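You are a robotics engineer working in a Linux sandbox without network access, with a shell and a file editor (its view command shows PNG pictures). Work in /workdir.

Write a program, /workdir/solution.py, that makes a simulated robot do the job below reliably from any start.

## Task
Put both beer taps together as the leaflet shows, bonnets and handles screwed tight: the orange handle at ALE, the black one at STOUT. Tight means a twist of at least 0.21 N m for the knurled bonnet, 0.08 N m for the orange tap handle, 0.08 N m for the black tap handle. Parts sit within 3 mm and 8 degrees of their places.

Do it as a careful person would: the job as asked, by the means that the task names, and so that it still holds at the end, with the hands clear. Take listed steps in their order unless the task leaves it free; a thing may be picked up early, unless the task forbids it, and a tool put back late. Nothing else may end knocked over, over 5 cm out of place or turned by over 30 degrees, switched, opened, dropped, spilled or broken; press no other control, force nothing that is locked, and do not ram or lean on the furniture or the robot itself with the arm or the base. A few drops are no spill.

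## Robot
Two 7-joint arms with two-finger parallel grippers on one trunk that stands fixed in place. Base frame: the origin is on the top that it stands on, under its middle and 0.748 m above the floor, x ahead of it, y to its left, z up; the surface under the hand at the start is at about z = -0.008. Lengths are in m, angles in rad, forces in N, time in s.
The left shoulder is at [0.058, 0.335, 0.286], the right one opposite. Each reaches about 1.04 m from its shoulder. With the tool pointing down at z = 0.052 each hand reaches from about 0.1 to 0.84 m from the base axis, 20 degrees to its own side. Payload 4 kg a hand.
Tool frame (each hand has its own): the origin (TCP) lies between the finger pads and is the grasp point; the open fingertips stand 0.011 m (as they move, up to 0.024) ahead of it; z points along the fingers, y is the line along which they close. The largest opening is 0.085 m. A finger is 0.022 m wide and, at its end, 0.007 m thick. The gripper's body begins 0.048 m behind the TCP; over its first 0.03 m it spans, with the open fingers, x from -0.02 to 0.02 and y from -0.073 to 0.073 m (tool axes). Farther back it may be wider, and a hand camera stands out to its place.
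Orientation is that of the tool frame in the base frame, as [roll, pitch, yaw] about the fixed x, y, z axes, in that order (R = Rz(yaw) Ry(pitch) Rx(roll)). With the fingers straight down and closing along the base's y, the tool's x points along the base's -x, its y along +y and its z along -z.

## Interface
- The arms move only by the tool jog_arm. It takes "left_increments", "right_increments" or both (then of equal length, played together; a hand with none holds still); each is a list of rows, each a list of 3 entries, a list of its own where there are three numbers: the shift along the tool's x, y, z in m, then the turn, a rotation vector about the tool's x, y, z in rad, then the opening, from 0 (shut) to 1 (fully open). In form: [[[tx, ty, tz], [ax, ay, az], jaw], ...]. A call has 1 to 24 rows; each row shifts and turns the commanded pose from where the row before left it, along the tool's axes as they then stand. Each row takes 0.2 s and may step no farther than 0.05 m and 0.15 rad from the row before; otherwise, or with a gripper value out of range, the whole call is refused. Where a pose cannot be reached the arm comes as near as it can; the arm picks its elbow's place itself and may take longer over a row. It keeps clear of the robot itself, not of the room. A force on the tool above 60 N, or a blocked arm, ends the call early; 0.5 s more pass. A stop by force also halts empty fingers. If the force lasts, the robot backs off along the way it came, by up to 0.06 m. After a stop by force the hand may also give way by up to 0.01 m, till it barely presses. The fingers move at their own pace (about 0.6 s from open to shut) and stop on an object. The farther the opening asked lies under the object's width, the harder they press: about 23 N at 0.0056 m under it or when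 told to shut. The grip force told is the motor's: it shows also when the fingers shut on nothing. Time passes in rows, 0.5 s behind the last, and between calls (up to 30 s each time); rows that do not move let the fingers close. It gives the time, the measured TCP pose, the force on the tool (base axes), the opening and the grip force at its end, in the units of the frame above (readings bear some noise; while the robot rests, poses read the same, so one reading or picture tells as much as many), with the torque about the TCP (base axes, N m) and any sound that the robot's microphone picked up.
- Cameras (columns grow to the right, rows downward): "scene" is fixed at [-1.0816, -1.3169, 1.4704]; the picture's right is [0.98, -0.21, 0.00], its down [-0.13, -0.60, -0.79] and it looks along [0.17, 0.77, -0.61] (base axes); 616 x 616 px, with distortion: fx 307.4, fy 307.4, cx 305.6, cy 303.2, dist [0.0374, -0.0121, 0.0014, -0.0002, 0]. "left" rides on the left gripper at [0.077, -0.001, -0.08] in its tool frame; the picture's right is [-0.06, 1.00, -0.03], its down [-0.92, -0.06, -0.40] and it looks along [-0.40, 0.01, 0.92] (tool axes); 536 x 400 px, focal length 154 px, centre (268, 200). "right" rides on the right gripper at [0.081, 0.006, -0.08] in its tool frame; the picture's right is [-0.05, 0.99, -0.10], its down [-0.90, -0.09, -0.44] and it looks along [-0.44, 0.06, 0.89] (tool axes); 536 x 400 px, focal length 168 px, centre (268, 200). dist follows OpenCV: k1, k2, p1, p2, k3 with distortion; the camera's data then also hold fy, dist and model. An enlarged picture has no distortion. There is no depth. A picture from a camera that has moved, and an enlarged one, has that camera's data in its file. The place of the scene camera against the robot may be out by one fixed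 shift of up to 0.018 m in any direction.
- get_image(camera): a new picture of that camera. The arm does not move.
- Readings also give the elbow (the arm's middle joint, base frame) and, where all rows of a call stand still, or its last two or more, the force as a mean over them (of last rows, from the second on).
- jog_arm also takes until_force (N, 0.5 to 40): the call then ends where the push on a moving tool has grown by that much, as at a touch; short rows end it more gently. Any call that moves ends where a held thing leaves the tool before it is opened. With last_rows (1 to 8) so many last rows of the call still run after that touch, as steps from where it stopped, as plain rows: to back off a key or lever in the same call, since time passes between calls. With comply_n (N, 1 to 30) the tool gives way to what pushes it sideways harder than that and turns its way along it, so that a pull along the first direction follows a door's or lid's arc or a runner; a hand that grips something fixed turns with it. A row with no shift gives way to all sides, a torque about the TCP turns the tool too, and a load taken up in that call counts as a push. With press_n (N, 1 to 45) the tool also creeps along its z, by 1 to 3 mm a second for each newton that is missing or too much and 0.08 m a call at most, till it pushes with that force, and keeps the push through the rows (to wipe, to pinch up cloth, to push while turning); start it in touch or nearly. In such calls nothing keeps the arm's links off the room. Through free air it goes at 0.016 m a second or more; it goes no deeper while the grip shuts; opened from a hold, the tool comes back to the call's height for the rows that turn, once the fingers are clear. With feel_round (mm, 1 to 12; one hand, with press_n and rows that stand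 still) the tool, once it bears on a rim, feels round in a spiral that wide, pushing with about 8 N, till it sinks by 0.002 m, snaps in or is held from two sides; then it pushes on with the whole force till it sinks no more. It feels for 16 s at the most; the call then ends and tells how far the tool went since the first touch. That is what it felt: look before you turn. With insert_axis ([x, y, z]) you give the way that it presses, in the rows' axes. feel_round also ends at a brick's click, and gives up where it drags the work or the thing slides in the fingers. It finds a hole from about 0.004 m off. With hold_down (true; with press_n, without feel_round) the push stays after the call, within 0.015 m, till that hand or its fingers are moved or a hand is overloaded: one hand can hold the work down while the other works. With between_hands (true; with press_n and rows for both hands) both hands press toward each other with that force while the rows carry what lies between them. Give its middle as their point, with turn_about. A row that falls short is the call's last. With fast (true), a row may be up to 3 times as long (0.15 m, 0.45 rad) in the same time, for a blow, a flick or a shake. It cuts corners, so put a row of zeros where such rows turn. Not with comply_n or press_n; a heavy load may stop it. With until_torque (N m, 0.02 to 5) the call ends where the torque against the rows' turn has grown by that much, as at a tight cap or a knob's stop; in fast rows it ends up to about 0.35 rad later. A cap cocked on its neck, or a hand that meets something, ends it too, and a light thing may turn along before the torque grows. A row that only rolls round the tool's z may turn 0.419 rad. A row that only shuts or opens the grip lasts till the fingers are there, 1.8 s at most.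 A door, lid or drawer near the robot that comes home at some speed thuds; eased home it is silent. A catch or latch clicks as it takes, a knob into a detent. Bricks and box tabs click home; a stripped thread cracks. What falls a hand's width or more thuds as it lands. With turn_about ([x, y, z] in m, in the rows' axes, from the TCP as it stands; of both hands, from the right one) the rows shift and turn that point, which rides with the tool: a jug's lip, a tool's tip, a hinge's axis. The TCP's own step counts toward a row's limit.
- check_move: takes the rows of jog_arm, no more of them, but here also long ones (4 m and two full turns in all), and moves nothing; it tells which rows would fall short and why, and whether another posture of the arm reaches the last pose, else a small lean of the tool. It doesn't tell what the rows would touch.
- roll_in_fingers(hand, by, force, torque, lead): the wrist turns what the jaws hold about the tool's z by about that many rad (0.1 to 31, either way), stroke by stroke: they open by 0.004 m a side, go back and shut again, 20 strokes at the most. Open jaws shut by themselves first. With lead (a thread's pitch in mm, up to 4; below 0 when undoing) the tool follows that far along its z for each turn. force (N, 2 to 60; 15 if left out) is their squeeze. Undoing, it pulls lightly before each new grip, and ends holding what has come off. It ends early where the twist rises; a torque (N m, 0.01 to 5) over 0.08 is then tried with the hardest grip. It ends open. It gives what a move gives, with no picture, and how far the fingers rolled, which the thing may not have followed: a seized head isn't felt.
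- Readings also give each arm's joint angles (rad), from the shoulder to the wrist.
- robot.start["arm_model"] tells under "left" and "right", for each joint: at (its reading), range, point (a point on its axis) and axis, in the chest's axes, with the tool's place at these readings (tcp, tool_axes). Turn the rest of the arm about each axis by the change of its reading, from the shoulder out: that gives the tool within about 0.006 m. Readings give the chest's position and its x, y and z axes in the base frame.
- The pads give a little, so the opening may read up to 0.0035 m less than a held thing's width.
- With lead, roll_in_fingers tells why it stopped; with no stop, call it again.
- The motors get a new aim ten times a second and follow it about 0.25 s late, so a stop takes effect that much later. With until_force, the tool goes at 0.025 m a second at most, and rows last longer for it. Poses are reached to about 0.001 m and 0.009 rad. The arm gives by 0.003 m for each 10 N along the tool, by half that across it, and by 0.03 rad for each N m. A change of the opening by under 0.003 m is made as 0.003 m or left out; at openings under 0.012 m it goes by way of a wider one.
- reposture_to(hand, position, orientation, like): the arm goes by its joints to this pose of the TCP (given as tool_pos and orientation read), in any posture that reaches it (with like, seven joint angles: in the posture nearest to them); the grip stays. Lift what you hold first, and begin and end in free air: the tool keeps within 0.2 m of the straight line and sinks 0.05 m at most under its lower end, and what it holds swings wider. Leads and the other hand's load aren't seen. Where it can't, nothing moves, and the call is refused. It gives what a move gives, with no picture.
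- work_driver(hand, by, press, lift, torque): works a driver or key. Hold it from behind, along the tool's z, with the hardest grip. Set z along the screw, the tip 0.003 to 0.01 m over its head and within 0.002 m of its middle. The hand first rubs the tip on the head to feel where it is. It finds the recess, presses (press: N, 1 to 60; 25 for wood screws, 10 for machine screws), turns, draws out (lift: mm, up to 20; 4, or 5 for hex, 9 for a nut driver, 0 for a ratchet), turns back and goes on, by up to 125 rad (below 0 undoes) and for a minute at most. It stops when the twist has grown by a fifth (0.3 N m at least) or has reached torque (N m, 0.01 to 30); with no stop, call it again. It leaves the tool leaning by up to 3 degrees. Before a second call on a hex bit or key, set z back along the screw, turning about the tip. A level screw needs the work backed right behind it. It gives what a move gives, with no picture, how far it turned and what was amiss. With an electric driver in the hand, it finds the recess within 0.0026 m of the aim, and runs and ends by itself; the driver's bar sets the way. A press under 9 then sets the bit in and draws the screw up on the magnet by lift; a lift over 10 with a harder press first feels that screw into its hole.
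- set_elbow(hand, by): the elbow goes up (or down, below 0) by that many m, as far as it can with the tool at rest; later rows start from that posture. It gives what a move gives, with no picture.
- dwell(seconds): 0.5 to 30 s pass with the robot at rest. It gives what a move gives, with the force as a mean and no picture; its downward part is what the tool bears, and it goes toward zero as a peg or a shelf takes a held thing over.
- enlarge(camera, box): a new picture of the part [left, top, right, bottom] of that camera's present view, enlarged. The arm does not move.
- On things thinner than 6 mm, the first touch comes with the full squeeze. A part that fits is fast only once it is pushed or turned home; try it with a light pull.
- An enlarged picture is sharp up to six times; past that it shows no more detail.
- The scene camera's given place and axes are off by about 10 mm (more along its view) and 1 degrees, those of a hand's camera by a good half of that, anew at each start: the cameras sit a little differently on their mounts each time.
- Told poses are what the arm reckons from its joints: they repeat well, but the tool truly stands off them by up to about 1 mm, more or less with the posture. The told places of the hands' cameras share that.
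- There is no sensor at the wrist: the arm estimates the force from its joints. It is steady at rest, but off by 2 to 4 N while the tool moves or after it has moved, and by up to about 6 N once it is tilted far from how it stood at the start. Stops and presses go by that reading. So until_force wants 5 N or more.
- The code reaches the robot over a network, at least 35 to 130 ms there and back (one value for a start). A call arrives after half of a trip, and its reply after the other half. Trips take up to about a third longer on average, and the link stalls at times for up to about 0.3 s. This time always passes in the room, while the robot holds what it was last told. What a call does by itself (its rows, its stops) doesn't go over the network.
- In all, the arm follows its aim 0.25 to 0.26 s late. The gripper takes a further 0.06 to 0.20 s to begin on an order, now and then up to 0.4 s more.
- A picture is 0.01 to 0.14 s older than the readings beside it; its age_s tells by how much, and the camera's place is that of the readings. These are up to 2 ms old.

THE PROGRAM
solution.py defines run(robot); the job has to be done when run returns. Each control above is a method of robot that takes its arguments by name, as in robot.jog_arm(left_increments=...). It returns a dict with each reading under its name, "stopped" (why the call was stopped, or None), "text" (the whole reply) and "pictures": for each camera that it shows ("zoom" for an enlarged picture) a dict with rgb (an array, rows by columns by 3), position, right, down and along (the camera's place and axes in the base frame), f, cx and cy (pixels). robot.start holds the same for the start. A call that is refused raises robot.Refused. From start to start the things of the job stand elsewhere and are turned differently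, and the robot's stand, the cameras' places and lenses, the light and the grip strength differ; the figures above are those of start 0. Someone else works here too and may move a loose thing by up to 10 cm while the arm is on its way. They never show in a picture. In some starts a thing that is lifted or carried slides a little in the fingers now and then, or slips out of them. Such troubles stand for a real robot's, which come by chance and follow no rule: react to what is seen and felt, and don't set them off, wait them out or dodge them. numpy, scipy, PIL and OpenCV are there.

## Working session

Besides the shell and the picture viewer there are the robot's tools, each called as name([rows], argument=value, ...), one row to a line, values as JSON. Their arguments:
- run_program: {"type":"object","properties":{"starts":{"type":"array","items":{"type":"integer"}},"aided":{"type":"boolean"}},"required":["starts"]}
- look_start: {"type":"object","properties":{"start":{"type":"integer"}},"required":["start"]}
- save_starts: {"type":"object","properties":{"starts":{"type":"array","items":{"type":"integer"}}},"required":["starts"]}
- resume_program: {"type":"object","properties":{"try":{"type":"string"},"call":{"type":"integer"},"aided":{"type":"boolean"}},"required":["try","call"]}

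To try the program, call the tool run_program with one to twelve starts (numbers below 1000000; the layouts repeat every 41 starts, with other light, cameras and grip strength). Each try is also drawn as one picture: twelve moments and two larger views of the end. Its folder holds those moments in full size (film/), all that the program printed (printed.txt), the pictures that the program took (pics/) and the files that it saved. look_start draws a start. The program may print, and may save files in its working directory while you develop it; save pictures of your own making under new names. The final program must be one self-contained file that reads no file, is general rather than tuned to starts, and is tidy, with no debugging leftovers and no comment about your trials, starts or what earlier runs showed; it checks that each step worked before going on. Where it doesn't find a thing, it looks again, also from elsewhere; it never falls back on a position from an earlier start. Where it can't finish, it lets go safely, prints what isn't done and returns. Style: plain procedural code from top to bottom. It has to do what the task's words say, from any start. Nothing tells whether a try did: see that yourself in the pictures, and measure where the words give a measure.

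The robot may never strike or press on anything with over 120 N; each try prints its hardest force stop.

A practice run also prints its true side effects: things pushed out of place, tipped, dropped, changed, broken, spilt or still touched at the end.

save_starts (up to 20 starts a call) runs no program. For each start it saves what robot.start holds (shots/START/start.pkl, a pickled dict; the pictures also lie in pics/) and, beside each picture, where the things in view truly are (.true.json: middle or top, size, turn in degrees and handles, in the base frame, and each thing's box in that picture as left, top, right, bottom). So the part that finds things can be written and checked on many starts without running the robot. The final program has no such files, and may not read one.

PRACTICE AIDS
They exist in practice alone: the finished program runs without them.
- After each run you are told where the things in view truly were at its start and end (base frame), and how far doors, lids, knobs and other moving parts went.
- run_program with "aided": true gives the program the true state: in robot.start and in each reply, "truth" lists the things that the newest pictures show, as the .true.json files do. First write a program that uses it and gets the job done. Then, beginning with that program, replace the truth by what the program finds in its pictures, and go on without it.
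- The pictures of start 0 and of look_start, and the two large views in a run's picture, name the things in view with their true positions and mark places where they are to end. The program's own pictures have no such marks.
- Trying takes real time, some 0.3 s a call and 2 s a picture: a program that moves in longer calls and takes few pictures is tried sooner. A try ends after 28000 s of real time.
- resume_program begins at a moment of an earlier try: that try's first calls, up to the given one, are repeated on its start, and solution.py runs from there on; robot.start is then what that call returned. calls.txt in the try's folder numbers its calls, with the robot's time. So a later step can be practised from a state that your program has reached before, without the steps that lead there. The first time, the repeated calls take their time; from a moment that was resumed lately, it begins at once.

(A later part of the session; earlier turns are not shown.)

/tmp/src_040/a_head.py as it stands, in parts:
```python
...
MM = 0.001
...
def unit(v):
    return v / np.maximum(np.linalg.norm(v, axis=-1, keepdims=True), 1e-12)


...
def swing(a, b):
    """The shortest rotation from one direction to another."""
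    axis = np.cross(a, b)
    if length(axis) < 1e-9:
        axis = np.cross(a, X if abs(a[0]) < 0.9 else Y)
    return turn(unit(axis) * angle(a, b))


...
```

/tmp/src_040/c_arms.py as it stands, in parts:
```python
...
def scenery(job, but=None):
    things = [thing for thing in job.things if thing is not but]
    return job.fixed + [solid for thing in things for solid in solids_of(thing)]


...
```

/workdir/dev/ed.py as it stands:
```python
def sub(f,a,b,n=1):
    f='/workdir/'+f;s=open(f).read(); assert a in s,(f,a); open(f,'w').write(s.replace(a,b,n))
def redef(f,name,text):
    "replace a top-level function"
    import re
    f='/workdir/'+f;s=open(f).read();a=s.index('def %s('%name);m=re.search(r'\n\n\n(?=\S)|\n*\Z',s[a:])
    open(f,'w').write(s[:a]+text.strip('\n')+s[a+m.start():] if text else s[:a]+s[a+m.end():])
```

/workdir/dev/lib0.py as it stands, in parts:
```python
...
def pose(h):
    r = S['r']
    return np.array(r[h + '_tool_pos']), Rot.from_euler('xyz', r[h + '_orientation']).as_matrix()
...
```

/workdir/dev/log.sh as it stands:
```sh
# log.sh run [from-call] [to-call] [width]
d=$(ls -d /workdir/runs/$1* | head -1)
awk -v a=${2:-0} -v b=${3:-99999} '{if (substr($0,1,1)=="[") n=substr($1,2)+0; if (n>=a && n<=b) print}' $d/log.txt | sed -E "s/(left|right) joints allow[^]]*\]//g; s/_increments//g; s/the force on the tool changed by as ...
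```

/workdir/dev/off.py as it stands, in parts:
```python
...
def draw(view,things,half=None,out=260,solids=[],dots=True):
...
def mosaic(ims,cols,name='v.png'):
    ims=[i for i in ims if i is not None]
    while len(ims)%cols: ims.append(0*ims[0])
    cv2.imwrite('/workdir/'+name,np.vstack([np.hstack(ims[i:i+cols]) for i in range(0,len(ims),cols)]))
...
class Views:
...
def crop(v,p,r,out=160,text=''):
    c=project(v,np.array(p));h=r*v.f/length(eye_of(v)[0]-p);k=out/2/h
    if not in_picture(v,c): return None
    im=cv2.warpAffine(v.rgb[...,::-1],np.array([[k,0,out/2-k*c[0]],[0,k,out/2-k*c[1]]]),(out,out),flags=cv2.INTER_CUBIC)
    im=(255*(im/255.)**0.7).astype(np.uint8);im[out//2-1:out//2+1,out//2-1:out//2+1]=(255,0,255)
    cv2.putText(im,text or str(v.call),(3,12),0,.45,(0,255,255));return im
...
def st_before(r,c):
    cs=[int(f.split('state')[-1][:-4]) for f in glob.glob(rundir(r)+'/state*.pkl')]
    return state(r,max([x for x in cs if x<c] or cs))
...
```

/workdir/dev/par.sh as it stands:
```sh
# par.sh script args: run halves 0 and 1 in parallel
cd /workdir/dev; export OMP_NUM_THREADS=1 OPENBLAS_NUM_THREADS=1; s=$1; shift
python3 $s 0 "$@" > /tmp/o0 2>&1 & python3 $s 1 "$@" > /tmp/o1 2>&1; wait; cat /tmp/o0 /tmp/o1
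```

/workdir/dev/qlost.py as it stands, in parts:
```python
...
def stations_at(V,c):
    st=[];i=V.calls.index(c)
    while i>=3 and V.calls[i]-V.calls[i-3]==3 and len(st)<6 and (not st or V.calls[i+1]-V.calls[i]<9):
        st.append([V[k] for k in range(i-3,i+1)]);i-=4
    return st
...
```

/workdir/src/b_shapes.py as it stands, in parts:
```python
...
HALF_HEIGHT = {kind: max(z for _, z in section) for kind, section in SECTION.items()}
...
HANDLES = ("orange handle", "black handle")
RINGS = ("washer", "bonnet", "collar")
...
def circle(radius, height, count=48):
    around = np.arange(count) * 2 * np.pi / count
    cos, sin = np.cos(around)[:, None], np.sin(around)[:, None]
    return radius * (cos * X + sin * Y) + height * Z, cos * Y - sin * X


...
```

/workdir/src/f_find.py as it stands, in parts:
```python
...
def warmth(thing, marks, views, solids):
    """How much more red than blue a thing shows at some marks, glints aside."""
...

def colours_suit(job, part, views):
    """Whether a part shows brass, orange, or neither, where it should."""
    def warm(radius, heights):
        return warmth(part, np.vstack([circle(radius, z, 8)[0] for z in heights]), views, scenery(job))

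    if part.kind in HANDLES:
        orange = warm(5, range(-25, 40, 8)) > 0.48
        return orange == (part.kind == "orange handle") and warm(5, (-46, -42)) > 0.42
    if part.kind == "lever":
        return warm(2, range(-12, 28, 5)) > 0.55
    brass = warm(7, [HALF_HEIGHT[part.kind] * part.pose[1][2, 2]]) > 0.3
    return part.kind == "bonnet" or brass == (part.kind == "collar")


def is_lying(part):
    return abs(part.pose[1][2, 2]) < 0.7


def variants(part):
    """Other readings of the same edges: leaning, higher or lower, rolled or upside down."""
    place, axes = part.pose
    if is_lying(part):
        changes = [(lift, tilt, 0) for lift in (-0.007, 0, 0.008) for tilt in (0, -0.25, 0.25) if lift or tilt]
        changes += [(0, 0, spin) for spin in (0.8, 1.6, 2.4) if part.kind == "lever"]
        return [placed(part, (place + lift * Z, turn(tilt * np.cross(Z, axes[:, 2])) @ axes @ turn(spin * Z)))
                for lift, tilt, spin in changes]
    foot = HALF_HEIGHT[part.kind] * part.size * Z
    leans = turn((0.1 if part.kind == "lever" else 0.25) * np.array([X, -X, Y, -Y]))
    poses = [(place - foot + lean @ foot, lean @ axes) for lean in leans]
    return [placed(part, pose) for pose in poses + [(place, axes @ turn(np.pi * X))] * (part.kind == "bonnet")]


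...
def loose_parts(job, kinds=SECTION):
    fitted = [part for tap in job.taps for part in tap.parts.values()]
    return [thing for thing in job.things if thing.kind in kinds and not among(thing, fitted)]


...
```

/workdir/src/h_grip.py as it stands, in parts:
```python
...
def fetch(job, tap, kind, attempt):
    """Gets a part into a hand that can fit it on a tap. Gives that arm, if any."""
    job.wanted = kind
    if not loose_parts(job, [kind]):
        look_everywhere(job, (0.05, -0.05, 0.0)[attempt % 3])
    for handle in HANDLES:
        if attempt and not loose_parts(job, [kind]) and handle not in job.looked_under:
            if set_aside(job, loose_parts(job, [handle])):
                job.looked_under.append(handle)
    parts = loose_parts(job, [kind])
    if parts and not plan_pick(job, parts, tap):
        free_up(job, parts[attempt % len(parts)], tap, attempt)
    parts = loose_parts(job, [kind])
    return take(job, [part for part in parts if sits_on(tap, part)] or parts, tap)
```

```bash
cd /workdir/dev && cat > /tmp/e.py <<'EOF'
import sys; sys.path.insert(0,'/workdir/dev')
from ed import *
redef('src/f_find.py','colours_suit','''
def colours_suit(job, part, views):
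    """Whether a part shows brass, orange, or neither, where it should."""
    def warm(radius, heights, aside=0.0):
        marks = np.vstack([circle(radius, z, 8)[0] for z in heights])
        return warmth(part, marks + aside * np.cross(part.pose[1][2], Z), views, scenery(job))

    if part.kind in HANDLES:
        orange = warm(5, range(-25, 40, 8)) > 0.48
        return orange == (part.kind == "orange handle") and warm(5, (-46, -42)) > 0.42
    if part.kind == "lever":
        stem = warm(2, range(-12, 28, 5))
        return stem > 0.5 and all(stem > warm(1, (0, 10, 20), aside) + 0.1 for aside in (11, -11) if is_lying(part))
    brass = warm(7, [HALF_HEIGHT[part.kind] * part.pose[1][2, 2]]) > 0.3
    return part.kind == "bonnet" or brass == (part.kind == "collar")
''')
sub('src/f_find.py','''        changes += [(0, 0, spin) for spin in (0.8, 1.6, 2.4) if part.kind == "lever"]''','''        if part.kind == "lever":
            changes += [(0, 0, 0.8), (0, 0, 1.6), (0, 0, 2.4), (0, np.pi, 0), (-0.007, np.pi, 0)]''')
sub('src/f_find.py','leaning, higher or lower, rolled or upside down','leaning, higher or lower, rolled or end for end')
sub('src/h_grip.py','if attempt and not loose_parts(job, [kind]) and handle','if attempt and kind in RINGS and not loose_parts(job, [kind]) and handle')
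EOF
python3 /tmp/e.py; sh par.sh qlost.py 040_start21 lever 47 -273 4 240 660 | cut -c1-250
```

```text
040_start21 250 3 16s 0.00/0.7c 0.00/0.7c 0.17/2.2c 0.18/2.3c 0.00/0.7c 0.19/2.3c 0.00/1.0 0.00/1.0 0.50/1.4 ['lever p [386.  141.4  19. ] z [0.892 0.441 0.098] yaw -95.1 size 0.943 score 0.50 seen 1.4']
040_start21 317 6 28s 0.14/3.7c 0.21/1.6c 0.15/2.0c 0.16/3.2c 0.21/1.6c 0.16/3.2c *0.45/3.1 0.31/4.6c 0.20/4.3c 0.24/4.1c 0.22/7.0c 0.39/3.9c 0.00/1.5c ['lever p [  46.3 -273.5    2.9] z [ 0.855  0.515 -0.064] yaw 121.6 size 0.943 score 0.45 seen 3.1
040_start21 395 3 12s 0.09/1.8c 0.16/1.9c 0.16/1.9c *0.56/3.1 0.00/0.1 0.00/0.9 ['lever p [  46.8 -274.5    2.6] z [ 0.846  0.525 -0.095] yaw 123.5 size 0.943 score 0.56 seen 3.1']
040_start21 456 6 60s 0.14/2.9c 0.15/2.9c 0.13/2.4c 0.15/2.5c 0.15/2.9c 0.15/2.5c 0.42/3.1c 0.30/4.7c 0.36/1.1c 0.33/1.4c 0.33/1.6c 0.25/5.3c 0.29/4.0c []
040_start21 519 3 21s 0.13/2.9c 0.16/2.6c 0.16/2.6c *0.50/1.0 *0.34/1.0 *0.50/1.0 ['lever p [  46.5 -274.3    1.6] z [ 0.857  0.511 -0.068] yaw -59.3 size 0.943 score 0.50 seen 1.0']
040_start21 573 3 13s 0.00/1.4c *0.51/1.0 *0.44/1.0 ['lever p [  46.3 -274.7    3.7] z [ 0.849  0.513 -0.129] yaw 121.2 size 0.943 score 0.51 seen 1.0']
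040_start21 655 6 39s 0.15/3.0c 0.16/3.6c 0.14/1.7c 0.16/2.8c 0.15/3.4c 0.15/2.7c 0.00/1.6 0.29/3.3c 0.00/0.7c 0.40/3.1c 0.21/3.5c 0.00/3.0c 0.28/6.0c []
040_start21 274 3 20s 0.13/3.0c 0.15/2.7c 0.15/1.2c 0.00/0.1c 0.15/2.7c 0.00/0.8c *0.39/0.8 0.00/1.7 0.00/1.7 *0.00/1.5 *0.41/0.8 *0.22/1.4 *0.23/1.3 ['lever p [  46.5 -273.1    3. ] z [0.899 0.439 0.   ] yaw -64.0 size 0.943 score 0.41 seen 0.8']
040_start21 354 3 17s 0.13/2.9c 0.16/2.6c 0.16/2.6c *0.59/2.0 0.00/0.6c 0.33/1.3c ['lever p [  46.7 -274.6    3.6] z [ 0.853  0.518 -0.057] yaw 121.6 size 0.943 score 0.59 seen 2.0']
040_start21 413 3 30s 0.13/2.3c 0.17/2.2c 0.17/2.2c 0.40/3.1c 0.31/2.8c 0.34/2.3c 0.39/3.0c 0.21/2.1c 0.32/2.2c 0.38/2.1c []
040_start21 498 3 21s 0.11/2.3c 0.15/2.0c 0.15/1.9c 0.35/6.9c 0.00/0.5c 0.24/3.1c 0.39/0.9c 0.39/0.9c 0.39/0.9c 0.41/0.9c []
040_start21 544 3 22s 0.15/1.6c 0.15/2.3c 0.15/2.3c *0.50/5.9 0.23/3.1c 0.00/0.7c ['lever p [  46.9 -274.3    1.8] z [ 0.855  0.508 -0.101] yaw 120.8 size 0.943 score 0.50 seen 5.9']
040_start21 615 6 52s 0.15/2.7c 0.18/2.4c 0.13/3.1c 0.21/2.1c 0.17/2.5c 0.22/2.1c 0.00/2.3 0.32/5.2c *0.44/2.8 0.45/4.0c 0.23/6.0c 0.00/0.9c 0.00/1.2c ['lever p [  46.  -274.1    3.2] z [ 0.855  0.515 -0.065] yaw -58.3 size 0.943 score 0.44 seen 2.8'
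```

```bash
cd /workdir/dev && cat > /tmp/t.py <<'EOF'
import sys; sys.path.insert(0,'/workdir/dev')
from qlost import *
V=Views('040_start21');job=st_before('040_start21',250)
t=Record(kind='lever',size=job.size,pose=(np.array([386,141.4,19])*MM,swing(Z,unit(np.array([.892,.441,.098])))))
ims=[draw(v,[t],half=60,out=200,solids=scenery(job)) for v in sum(stations_at(V,250)[:3],[])]
for c in (456,655): ims+=[crop(v,np.array([47,-273,4])*MM,0.1,200) for v in sum(stations_at(V,c),[])]
mosaic(ims,6)
EOF
python3 /tmp/t.py
```

```text
(no output)
```

View /workdir/v.png

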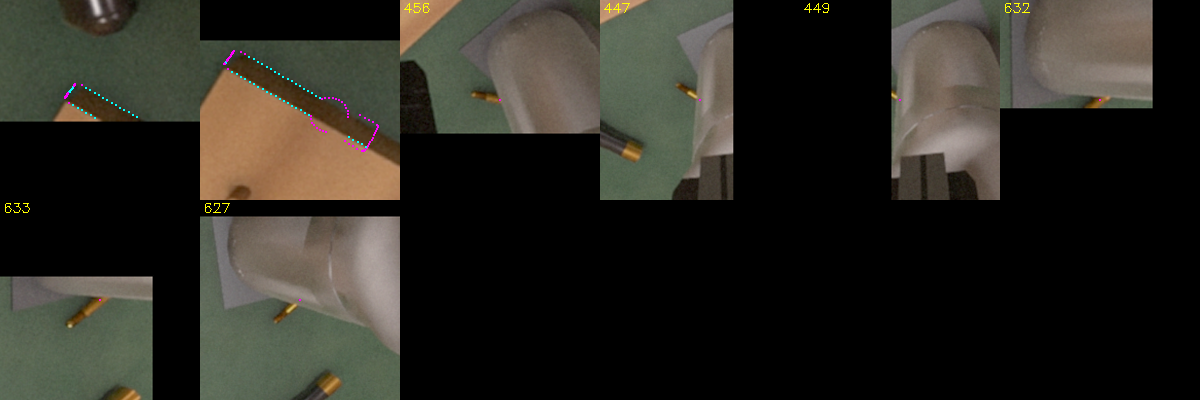

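```bash
cd /workdir/dev && sh log.sh 040_start17 334 366 230 | grep -v "^ " | cut -c1-230 | grep -v "{right: 2}"; sh log.sh 040_start27 330 345 260 | grep -v "^ " | grep -v ": 2}"
```

```text
[334 518] > find_parts [3] -> None 
[334 518] > inspect right <bonnet p [177.3 254.1 6.4] z [ 0. -0. 1.] score 0.71 seen 3.0> -> False 
[334 518] > plan_pick -> right <bonnet p [225.5 333.1 6.6] z [0.001 0.005 1. ] score 0.67 seen 2.9> <grip p [225. 333. 26.] z [-0. -0. -1.] gap 45 cost 0.04> 
[334 518] > plan_pick -> right <bonnet p [225.5 333.1 6.6] z [0.001 0.005 1. ] score 0.67 seen 2.9> <grip p [225. 333. 26.] z [-0. -0. -1.] gap 45 cost 0.04> 
[336 526] . {right: 7} p [0.2138, 0.3392, 0.1281] F [-0.1, 0.5, 1.6] M [-0.05, -0.28, 0.17] gap 0.0456 0.1 el4 | 
[339 528] . {right: 8} p [0.3125, 0.2624, 0.1272] F [-0.5, -0.8, 1.5] M [0.0, -0.32, 0.14] gap 0.0456 0.0 el4 | 
[340 528] > inspect right <bonnet p [225.4 334.1 6.8] z [0. 0. 1.] score 0.67 seen 2.9> -> True 
[340 528] > plan_pick -> right <bonnet p [225.4 334.1 6.8] z [0. 0. 1.] score 0.67 seen 2.9> <grip p [225. 334. 26.] z [-0. -0. -1.] gap 45 cost 0.03> 
[342 532] . {right: 12} p [0.2254, 0.3346, 0.0805] F [-1.1, 0.4, 0.5] M [-0.08, -0.28, 0.01] gap 0.0456 0.0 el5 | 
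[343 532] fit grasp bonnet moved [ 0.9 -0.3 0. ] turn [-0.3 -0. -0. ] score 0.70 seen 1.00
[344 535] . {right: 8, until_force: 8} p [0.224, 0.3342, 0.0263] F [0.1, 2.0, -0.3] M [-0.23, -0.21, 0.02] gap 0.0456 0.0 el5 | 
[348 539] > grasp -> True 
[349 542] . {right: 9} p [0.2244, 0.3343, 0.0814] F [2.1, 0.8, -0.9] M [0.04, 0.24, 0.11] gap 0.0313 40.7 el5 | 
[350 542] > fit_load -> <bonnet p [224.2 335.1 62.6] z [ 0.004 -0.002 1. ] score 0.68 seen 0.9> moved [0.3 0.5 0. ] turn 0
[350 542] > pick -> True 
[351 543] . set_elbow {hand: right, by: 0.1} p [0.2244, 0.3343, 0.0813] F [3.7, 1.4, -0.9] M [-0.12, 0.45, 0.03] gap 0.0313 41.0 el3 | 
[352 543] check right hand would fall short: row 5, 6 (row 5: joint 4 at its end (1 is at the shoulder); short by 0.031 m and 0.0 rad; another posture of the arm reaches the last pose)
[353 543] check right hand would fall short: row 5, 6 (row 5: joint 4 at its end (1 is at the shoulder); short by 0.031 m and 0.0 rad; another posture of the arm reaches the last pose)
[353 543] > NO TRAVEL line_up right [0.2244 0.3343 0.0813] [ 0.2766 -0.0445 0.1908] [ 0.0028 0.0049 -1. ]
[353 543] > line_up right STOUT [0. 0. 0.] -> False (<bonnet p [ 0.6 0.5 18.8] z [-0.004 0.004 -1. ] score 0.70 seen 1.0>, rise -31.0)
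[353 543] > put_on right STOUT -> False 
[353 543] > NO TRAVEL lay_down right [0.2244 0.3343 0.0813] [0.06 0.165 0.0653] [ 0. 0. -1.]
[353 543] > NO TRAVEL lay_down right [0.2244 0.3343 0.0813] [0.1186 0.1597 0.0653] [ 0. 0. -1.]
[354 543] check right hand would fall short: row 5, 6 (row 5: joint 4 at its end (1 is at the shoulder); short by 0.031 m and 0.0 rad; another posture of the arm reaches the last pose)
[355 543] check right hand would fall short: row 5, 6 (row 5: joint 4 at its end (1 is at the shoulder); short by 0.031 m and 0.0 rad; another posture of the arm reaches the last pose)
[355 543] > NO TRAVEL lay_down right [0.2244 0.3343 0.0813] [0.1693 0.2041 0.0653] [ 0. 0. -1.]
[356 543] check right hand would fall short: row 3, 4, 5 (row 3: joint 4 at its end (1 is at the shoulder); short by 0.031 m and 0.0 rad; another posture of the arm reaches the last pose)
[357 543] check right hand would fall short: row 3, 4, 5 (row 3: joint 4 at its end (1 is at the shoulder); short by 0.031 m and 0.0 rad; another posture of the arm reaches the last pose)
[358 543] check right hand would fall short: row 3, 4, 5, 6, 7 (row 3: joint 4 at its end (1 is at the shoulder); short by 0.031 m and 0.0 rad; another posture of the arm reaches the last pose)
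[358 543] > NO TRAVEL lay_down right [0.2244 0.3343 0.0813] [0.1696 0.2047 0.0653] [ 0. 0. -1.]
[360 550] . {right: 24} p [0.1182, 0.1592, 0.192] F [0.7, 0.4, -0.1] M [0.03, -0.01, 0.0] gap 0.0313 40.3 el2 | 
[361 552] . {right: 5} p [0.1189, 0.1591, 0.0639] F [0.7, 1.1, 1.3] M [-0.05, 0.0, 0.11] gap 0.0313 40.6 el3 | 
[362 555] . {right: 15, until_force: 6} p [0.119, 0.1596, 0.0254] F [0.0, 0.6, 2.7] M [-0.26, 0.0, 0.05] gap 0.0313 41.1 el2 | 
[364 558] . {right: 6} p [0.1186, 0.159, 0.0841] F [0.7, -0.1, 0.7] M [0.01, -0.07, 0.14] gap 0.0432 0.0 el2 | 
[364 558] > lay_down right -> None 
[366 560] . {right: 8} p [0.1818, 0.1414, 0.2378] F [-0.6, 1.9, -1.2] M [-0.26, -0.19, 0.1] gap 0.0432 0.0 el3 | 
[330 550] . {right: 18} p [0.2262, 0.2098, 0.1071] F [1.1, -1.4, 0.0] M [0.26, 0.21, -0.03] gap 0.0196 0.1 el6 | 
[332 551] . set_elbow {hand: right, by: 0.1} p [0.2263, 0.2096, 0.1074] F [0.8, -2.3, -2.2] M [0.34, 0.18, -0.04] gap 0.0196 0.1 el3 | 
[334 554] . {right: 10} p [0.2137, 0.3412, 0.105] F [0.8, -2.3, -1.8] M [0.21, 0.15, 0.01] gap 0.0196 0.1 el4 | 
[335 554] > inspect right <bonnet p [172.2 337.1 -0.8] z [0. 0. 1.] score 0.59 seen 2.8> -> True 
[335 554] > plan_pick -> right <bonnet p [172.2 337.1 -0.8] z [0. 0. 1.] score 0.59 seen 2.8> <grip p [177. 338. 18.] z [-0.25 -0.07 -0.97] gap 42 cost 1.62> 
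[336 554] check right hand would fall short: row 4, 5, 6, 7, 8, 9, 10, 11, 12, 13, 14, 15 (row 4: joint 4 at its end (1 is at the shoulder); short by 0.011 m and 0.087 rad; another posture of the arm reaches the last pose)
[337 554] check right hand would fall short: row 3, 4, 5, 6, 7, 8, 9, 10, 11, 12, 13, 14, 15, 16, 17 (row 3: joint 4 at its end (1 is at the shoulder); short by 0.004 m and 0.017 rad; another posture of the arm reaches the last pose)
[338 554] check right hand would fall short: row 4, 5, 6, 7, 8, 9, 10, 11, 12, 13, 14, 15, 16, 17, 18, 19 (row 4: joint 4 at its end (1 is at the shoulder); short by 0.014 m and 0.105 rad; another posture of the arm reaches the last pose)
[338 554] > NO TRAVEL grasp right [0.2131 0.3408 0.1049] [0.1771 0.3384 0.0732] [-0.25 -0.067 -0.9659]
[338 554] > grasp -> False 
[338 554] > pick -> False 
[338 554] > plan_pick -> left <bonnet p [172.2 337.1 -0.8] z [0. 0. 1.] score 0.59 seen 2.8> <grip p [176. 337. 20.] z [-0.5 0. -0.87] gap 42 cost 3.91> 
[338 554] > plan_pick -> left <bonnet p [172.2 337.1 -0.8] z [0. 0. 1.] score 0.59 seen 2.8> <grip p [176. 337. 20.] z [-0.5 0. -0.87] gap 42 cost 3.91> 
[340 561] . {right: 22} p [0.3288, -0.2208, 0.3874] F [2.4, 0.1, -0.8] M [-0.03, 0.28, -0.01] gap 0.0425 0.0 el1 | 
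[341 563] . reposture_to {hand: right, position: [0.31, -0.33, 0.7], like: [0.0, -0.402, 0.0, 1.075, -0.0, 1.683, -0.0], orientation: [3.142, -0.785, 0.0]} p [0.3101, -0.33, 0.7001] F [1.7, -2.0, -1.7] M [0.34, -0.22, -0.07] gap 0.0425 0.0 el1 | 
[342 565] . reposture_to {hand: left, position: [0.33, 0.22, 0.39], like: [0.387, -0.054, -0.0, 1.645, 0.0, 1.55, 0.0], orientation: [3.142, 0.0, -0.387]} p [0.3296, 0.2196, 0.3898] F [-0.4, 1.2, 1.1] M [-0.07, -0.13, -0.04] gap 0.0481 0.1 el0 | 
[344 571] . {left: 24} p [0.3117, 0.3308, 0.1291] F [0.9, 1.0, -0.7] M [-0.07, 0.03, -0.11] gap 0.0481 0.1 el0 | 
[345 572] . {left: 4} p [0.3114, 0.3353, 0.1181] F [-0.6, 1.3, -0.9] M [-0.05, -0.14, -0.08] gap 0.0481 0.1 el1 | 
```

```bash
cd /workdir && wc -l src/*.py && cat dev/build.sh
```

```text
  131 src/a_head.py
  225 src/b_shapes.py
  264 src/c_arms.py
  170 src/d_vision.py
   85 src/e_look.py
  247 src/f_find.py
  154 src/g_scene.py
  425 src/h_grip.py
  222 src/i_fit.py
   54 src/y_job.py
 1977 total
#!/bin/sh
# sh dev/build.sh [dev files...] -> solution.py
cd /workdir
cat src/*.py "$@" > solution.py
python3 -c "import ast;ast.parse(open('/workdir/solution.py').read())" && wc -l solution.py
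```

```bash
cd /workdir && cat src/a_head.py src/c_arms.py
```

```text
"""Puts two beer taps together: levers, washers, bonnets, collars, then handles.

Things are found by fitting their outlines to the edges in the hand cameras'
pictures. Lengths are in m unless a table says mm; a pose is (position, axes).
"""
from functools import lru_cache
from itertools import islice, product
from types import SimpleNamespace as Record

import cv2
import numpy as np
from scipy.fft import fft2, ifft2
from scipy.optimize import least_squares
from scipy.spatial.transform import Rotation

MM = 0.001
X, Y, Z = np.eye(3)
HANDS = ("left", "right")
SIDE = {"left": 1, "right": -1}
OTHER = {"left": "right", "right": "left"}
DOWN = np.diag([-1.0, 1.0, -1.0])
WIDEST = 0.085


# ---------------------------------------------------------------- geometry

def unit(v):
    return v / np.maximum(np.linalg.norm(v, axis=-1, keepdims=True), 1e-12)


def length(v):
    return np.linalg.norm(v, axis=-1)


def turn(vector):
    return Rotation.from_rotvec(vector).as_matrix()


def turn_between(axes, other):
    """The rotation vector, in the first axes, that leads to the other axes."""
    return Rotation.from_matrix(axes.T @ other).as_rotvec()


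def angle(a, b):
    return np.arctan2(length(np.cross(a, b)), np.sum(a * b, axis=-1))


def angle_about(axis, a, b):
    return np.arctan2(np.sum(np.cross(a, b) * axis, axis=-1), np.sum(a * b, axis=-1))


def swing(a, b):
    """The shortest rotation from one direction to another."""
    axis = np.cross(a, b)
    if length(axis) < 1e-9:
        axis = np.cross(a, X if abs(a[0]) < 0.9 else Y)
    return turn(unit(axis) * angle(a, b))


def compose(a, b):
    return a[0] + a[1] @ b[0], a[1] @ b[1]


def invert(a):
    return -a[1].T @ a[0], a[1].T


def shifted(pose, by):
    return pose[0] + by, pose[1]


def placed(thing, pose):
    return Record(**{**vars(thing), "pose": pose})


def among(thing, things):
    return any(thing is other for other in things)


def box(pose, low, high, size=MM):
    """A solid is (middle, axes, half sizes, whether it is a cylinder)."""
    low, high = np.array(low) * size, np.array(high) * size
    return pose[0] + pose[1] @ (low + high) / 2, pose[1], np.abs(high - low) / 2, False


def rod(pose, start, end, radius, size=MM):
    a, b = (pose[0] + pose[1] @ np.array(p) * size for p in (start, end))
    half = np.array([radius * size, radius * size, length(b - a) / 2])
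    return (a + b) / 2, swing(Z, unit(b - a)), half, True


def distance(solids, points, limit=0.03):
    """Signed distance from each point to the nearest solid, up to a limit."""
    flat = points.reshape(-1, 3)
    best = np.full(len(flat), limit)
    low, high = flat.min(axis=0, initial=9), flat.max(axis=0, initial=-9)
    for middle, axes, half, is_round in solids:
        extent = np.abs(axes) @ half + limit
        if np.any(middle + extent < low) or np.any(middle - extent > high):
            continue
        near = np.flatnonzero(np.abs(flat[:, 2] - middle[2]) < extent[2])
        for k in (0, 1):
            near = near[np.abs(flat[near, k] - middle[k]) < extent[k]]
        local = np.abs((flat[near] - middle) @ axes)
        out = local - half
        if is_round:
            out[:, 0] = np.hypot(local[:, 0], local[:, 1]) - half[0]
            out[:, 1] = -1
        found = length(np.maximum(out, 0)) + np.minimum(out.max(axis=1), 0)
        best[near] = np.minimum(best[near], found)
    return best.reshape(points.shape[:-1])


def hidden(solids, eye, points):
    """For each point, whether a solid lies between it and the eye."""
    if not solids:
        return np.zeros(len(points), bool)
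    middle, axes, half, is_round = (np.array(column) for column in zip(*solids))
    start = np.einsum("si,sij->sj", eye - middle, axes)[:, None]
    ray = (points - eye) @ axes + 1e-12
    a, b = (-half[:, None] - start) / ray, (half[:, None] - start) / ray
    enter, leave = np.minimum(a, b).max(axis=2), np.maximum(a, b).min(axis=2)
    square = np.sum(ray[..., :2] ** 2, axis=2)
    nearest = -np.sum(ray[..., :2] * start[..., :2], axis=2) / square
    chord = nearest ** 2 - (np.sum(start[..., :2] ** 2, axis=2) - half[:, :1] ** 2) / square
    chord = np.where(is_round[:, None], np.sqrt(np.maximum(chord, 0)), np.inf)
    enter, leave = np.maximum(enter, nearest - chord), np.minimum(leave, nearest + chord)
    short_of = 1 - 3 * MM / length(points - eye)
    return np.any((enter > 0) & (enter < np.minimum(leave, short_of)), axis=0)


# ---------------------------------------------------------------- the arms

UPPER_ARM, FOREARM, WRIST_TO_TCP = 0.4208, 0.3143, 0.3095


def shoulder(hand):
    return np.array([0.06, 0.33 * SIDE[hand], 0.2858])


def posture(hand, place, axes):
    """Joint angles and elbow with which an arm reaches tool poses, elbow up.

    The angles are those of the left arm; the right one's rolling joints read negated.
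    """
    pointing = axes[..., 2]
    span = place - WRIST_TO_TCP * pointing - shoulder(hand)
    far = np.clip(length(span), 0.12, UPPER_ARM + FOREARM - 1e-6)
    out = unit(span * [1, 1, 0])
    lean = angle(span, Z) - np.arccos((UPPER_ARM ** 2 + far ** 2 - FOREARM ** 2) / (2 * UPPER_ARM * far))
    upper = np.sin(lean)[..., None] * out + np.cos(lean)[..., None] * Z
    fore = unit(span - UPPER_ARM * upper)
    hinge = unit(np.cross(fore, pointing))
    joints = [-np.arctan2(out[..., 1], out[..., 0]), lean, 0 * lean, angle(upper, fore),
              angle_about(fore, np.cross(Z, out), hinge), angle(fore, pointing),
              angle_about(pointing, hinge, -axes[..., 1])]
    return np.stack(joints, axis=-1), shoulder(hand) + UPPER_ARM * upper


def slack(hand, place, axes):
    """How far, in rad, the arm stays from its nearest joint stop at tool poses."""
    joints = posture(hand, place, axes)[0]
    low = np.array([-2.4, -1.5, -1.0, 0.25, -2.6, 0.12, -3.1])
    high = np.array([2.4, 2.1, 1.0, 2.53, 2.6, 2.02, 3.1])
    return np.minimum(joints - low, high - joints).min(axis=-1)


def rolled(hand, place, pointing, roll):
    """Tool axes that point as asked, with the last joint at this roll."""
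    sideways = unit(np.cross(pointing, [0.6, 0.0, 0.8]))
    axes = np.stack([np.cross(sideways, pointing), sideways, pointing], axis=-1)
    missing = roll - posture(hand, place, axes)[0][..., 6]
    return axes @ turn(missing[..., None] * Z)


def tool_pose(job, arm):
    return (np.array(job.reading[arm.hand + "_tool_pos"]),
            Rotation.from_euler("xyz", job.reading[arm.hand + "_orientation"]).as_matrix())


def finger_gap(job, arm):
    return job.reading[arm.hand + "_finger_gap"]


def wrist_roll(job, arm):
    return SIDE[arm.hand] * job.reading[arm.hand + "_joint angles"][6]


def carried(job, arm):
    """The part in a hand, with its pose in the base frame."""
    return placed(arm.load, compose(tool_pose(job, arm), arm.load.pose))


def arm_solids(job, arm):
    pose = tool_pose(job, arm)
    elbow = np.array(job.reading[arm.hand + "_elbow"])
    wrist = pose[0] - WRIST_TO_TCP * pose[1][:, 2]
    links = [rod(BASE, a, b + 0.05 * unit(b - a), 0.055, 1)
             for a, b in ((shoulder(arm.hand), elbow), (elbow, wrist))]
    return links + hand_solids(pose, finger_gap(job, arm))


def scenery(job, but=None):
    things = [thing for thing in job.things if thing is not but]
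    return job.fixed + [solid for thing in things for solid in solids_of(thing)]


def obstacles(job, arm, but=None):
    return scenery(job, but) + job.keep_out + arm_solids(job, job.arms[OTHER[arm.hand]])


def clearance(hand, solids, places, axes, gap, load=None):
    """Least distance from the hand, its load and the forearm to the solids, for each pose."""
    balls = hand_balls(gap)
    if load:
        middles, radius = spine(load)
        balls = np.vstack([balls, np.column_stack([middles, np.full(len(middles), radius)])])
    points = places[:, None] + balls[:, :3] @ axes.transpose(0, 2, 1)
    wrist = places[:, None] - np.linspace(0.125, WRIST_TO_TCP, 7)[:, None] * axes[:, None, :, 2]
    elbow = posture(hand, places, axes)[1][:, None]
    forearm = wrist[:, -1:] + np.linspace(0, 1, 8)[:, None] * (elbow - wrist[:, -1:])
    return np.hstack([distance(solids, points, 0.04) - balls[:, 3], distance(solids, wrist, 0.07) - 0.044,
                      distance(solids, forearm, 0.085) - 0.058]).min(axis=1)


def stacked(poses):
    return np.array([pose[0] for pose in poses]), np.array([pose[1] for pose in poses])


def straight(start, goal, step=0.045):
    """Poses, a row apart, on the straight way from one pose to another."""
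    twist = turn_between(start[1], goal[1])
    count = int(max(length(goal[0] - start[0]) / step, length(twist) / 0.14)) + 1
    return [(start[0] + t * (goal[0] - start[0]), start[1] @ turn(t * twist))
            for t in np.arange(1, count + 1) / count]


def rows_for(arm, poses):
    opening = float(np.clip(arm.gap / WIDEST, 0, 1))
    return [[(a[1].T @ (b[0] - a[0])).tolist(), turn_between(a[1], b[1]).tolist(), opening]
            for a, b in zip([arm.aim] + poses, poses)]


def catch_up(job, arm):
    """Takes the hand's measured pose as its aim, after the robot has steered by itself."""
    place, axes = tool_pose(job, arm)
    arm.aim = place, axes if length(turn_between(axes, arm.aim[1])) > 0.007 else arm.aim[1]


def jog(job, arm, poses, **options):
    """Takes a hand through poses that lie a row apart. Tells why it stopped early, if it did."""
    for first in range(0, len(poses), 24):
        some = poses[first:first + 24]
        job.reading = job.robot.jog_arm(**{arm.hand + "_increments": rows_for(arm, some)}, **options)
        arm.aim, reached = some[-1], tool_pose(job, arm)
        short = (length(reached[0] - arm.aim[0]) > 8 * MM
                 or length(turn_between(reached[1], arm.aim[1])) > 0.05)
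        if short or job.reading["stopped"] or "press_n" in options:
            catch_up(job, arm)
        if job.reading["stopped"] or (short and "press_n" not in options):
            return job.reading["stopped"] or "fell short"
    return None


def move(job, arm, goal, step=0.045, **options):
    return jog(job, arm, straight(arm.aim, goal, step) + [goal], **options)


def settle(job, arm, goal, tip=BASE[0], **options):
    """Eases a hand to a pose and takes out what a tip on it misses its place by."""
    catch_up(job, arm)
    stop = move(job, arm, goal, 0.008, **options)
    for _ in range(3):
        place, axes = tool_pose(job, arm)
        miss = place + axes @ tip - goal[0] - goal[1] @ tip
        if stop or length(miss) < 0.45 * MM:
            break
        arm.aim = shifted(goal, miss)
        stop = move(job, arm, goal)
    return stop


def set_gap(job, arm, gap):
    arm.gap = gap
    jog(job, arm, [arm.aim] * 2)


def crossing(job, arm, start, goal, curved):
    """Poses from one pose to another on which the wrist never rolls through its stop."""
    t = np.linspace(0, 1, 400)[:, None]
    places = start[0] + t * (goal[0] - start[0])
    if curved:
        out = (places - shoulder(arm.hand)) * [1, 1, 0]
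        radius = length(out[0]) + t * (length(out[-1]) - length(out[0]))
        places += unit(out) * (radius + curved * np.sin(np.pi * t)) - out
    first, last = (posture(arm.hand, *pose)[0][6] for pose in (start, goal))
    first += 2 * np.pi * round((wrist_roll(job, arm) - first) / (2 * np.pi))
    pointing = unit(start[1][:, 2] + t * (goal[1][:, 2] - start[1][:, 2]))
    axes = rolled(arm.hand, places, pointing, first + t[:, 0] * (last - first))
    twists = Rotation.from_matrix(axes[:-1].transpose(0, 2, 1) @ axes[1:]).magnitude()
    rows = np.maximum(length(np.diff(places, axis=0)) / 0.04, twists / 0.12)
    if rows.max() > 0.24:
        return None
    total = np.cumsum(rows)
    marks = np.linspace(0, total[-1], int(total[-1]) + 2)[1:-1]
    return [(places[k], axes[k]) for k in np.searchsorted(total, marks)] + [goal]


def routes(job, arm, goal):
    """Ways to a pose, up, across and down, that clear everything; the lowest first."""
    solids = obstacles(job, arm)
    gap = max(arm.gap, finger_gap(job, arm))

    def room(poses):
        return clearance(arm.hand, solids, *stacked(poses), gap, arm.load).min()

    tight = min(room([arm.aim, goal]) - 1.5 * MM, 5 * MM)
    for height in np.arange(np.clip(min(arm.aim[0][2], goal[0][2]), 0.1, 0.5), 0.56, 0.045):
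        up, over = (shifted(pose, max(height - pose[0][2], 0) * Z) for pose in (arm.aim, goal))
        rise, fall = straight(arm.aim, up, 0.01), straight(over, goal, 0.01)
        if room(rise + fall) < tight:
            continue
        for curved in (0, 0.001, 0.08):
            across = crossing(job, arm, up, over, curved)
            if not across or posture(arm.hand, *stacked(across))[0][:, 3].max() > 2.52:
                continue
            between = [pose for a, b in zip([up] + across, across) for pose in straight(a, b, 0.012)]
            if room(between) > 12 * MM:
                yield straight(arm.aim, up) + across + straight(over, goal)


def can_follow(job, arm, poses):
    every = -(-len(poses) // 22)
    rows = rows_for(arm, poses[:-2][::every] + poses[-2:])
    try:
        return "fall short" not in job.robot.check_move(**{arm.hand + "_increments": rows})["text"]
    except job.robot.Refused:
        return False


def raise_elbow(job, arm):
    """Brings an elbow that has wandered aside back to the top, where the plans expect it."""
    if length(posture(arm.hand, *tool_pose(job, arm))[1] - job.reading[arm.hand + "_elbow"]) > 0.05:
        try:
            job.reading = job.robot.set_elbow(hand=arm.hand, by=0.1)
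        except job.robot.Refused:
            return
        catch_up(job, arm)


def travel(job, arm, goal, onward=()):
    """Takes a hand to a pose by a clear way, if the poses onward are in reach too."""
    raise_elbow(job, arm)
    for _, poses in zip(range(3), routes(job, arm, goal)):
        if can_follow(job, arm, poses + list(onward)):
            return not jog(job, arm, poses + [goal] * 2)
    return False


def reposture(job, arm, pose):
    """Goes to a pose by the joints, into the posture with the elbow up."""
    like = posture(arm.hand, *pose)[0] * np.resize([SIDE[arm.hand], 1], 7)
    try:
        job.reading = job.robot.reposture_to(
            hand=arm.hand, position=pose[0].tolist(), like=like.tolist(),
            orientation=Rotation.from_matrix(pose[1]).as_euler("xyz").tolist())
    except job.robot.Refused:
        return travel(job, arm, pose)
    arm.aim = tool_pose(job, arm)
    return not job.reading["stopped"]


def ready_pose(arm):
    place = np.array([0.33, 0.22 * SIDE[arm.hand], 0.39])
    return place, rolled(arm.hand, place, -Z, 0.0)


def park(job, arm):
    """Lifts an arm high over its own column, out of the other's way."""
    if not arm.parked:
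        travel(job, arm, ready_pose(arm))
        place = np.array([0.31, 0.33 * SIDE[arm.hand], 0.7])
        arm.parked = reposture(job, arm, (place, rolled(arm.hand, place, unit(X - Z), 0.0)))


def wake(job, arm):
    if arm.parked:
        arm.parked = not reposture(job, arm, ready_pose(arm))


def use(job, arm):
    park(job, job.arms[OTHER[arm.hand]])
    wake(job, arm)
```

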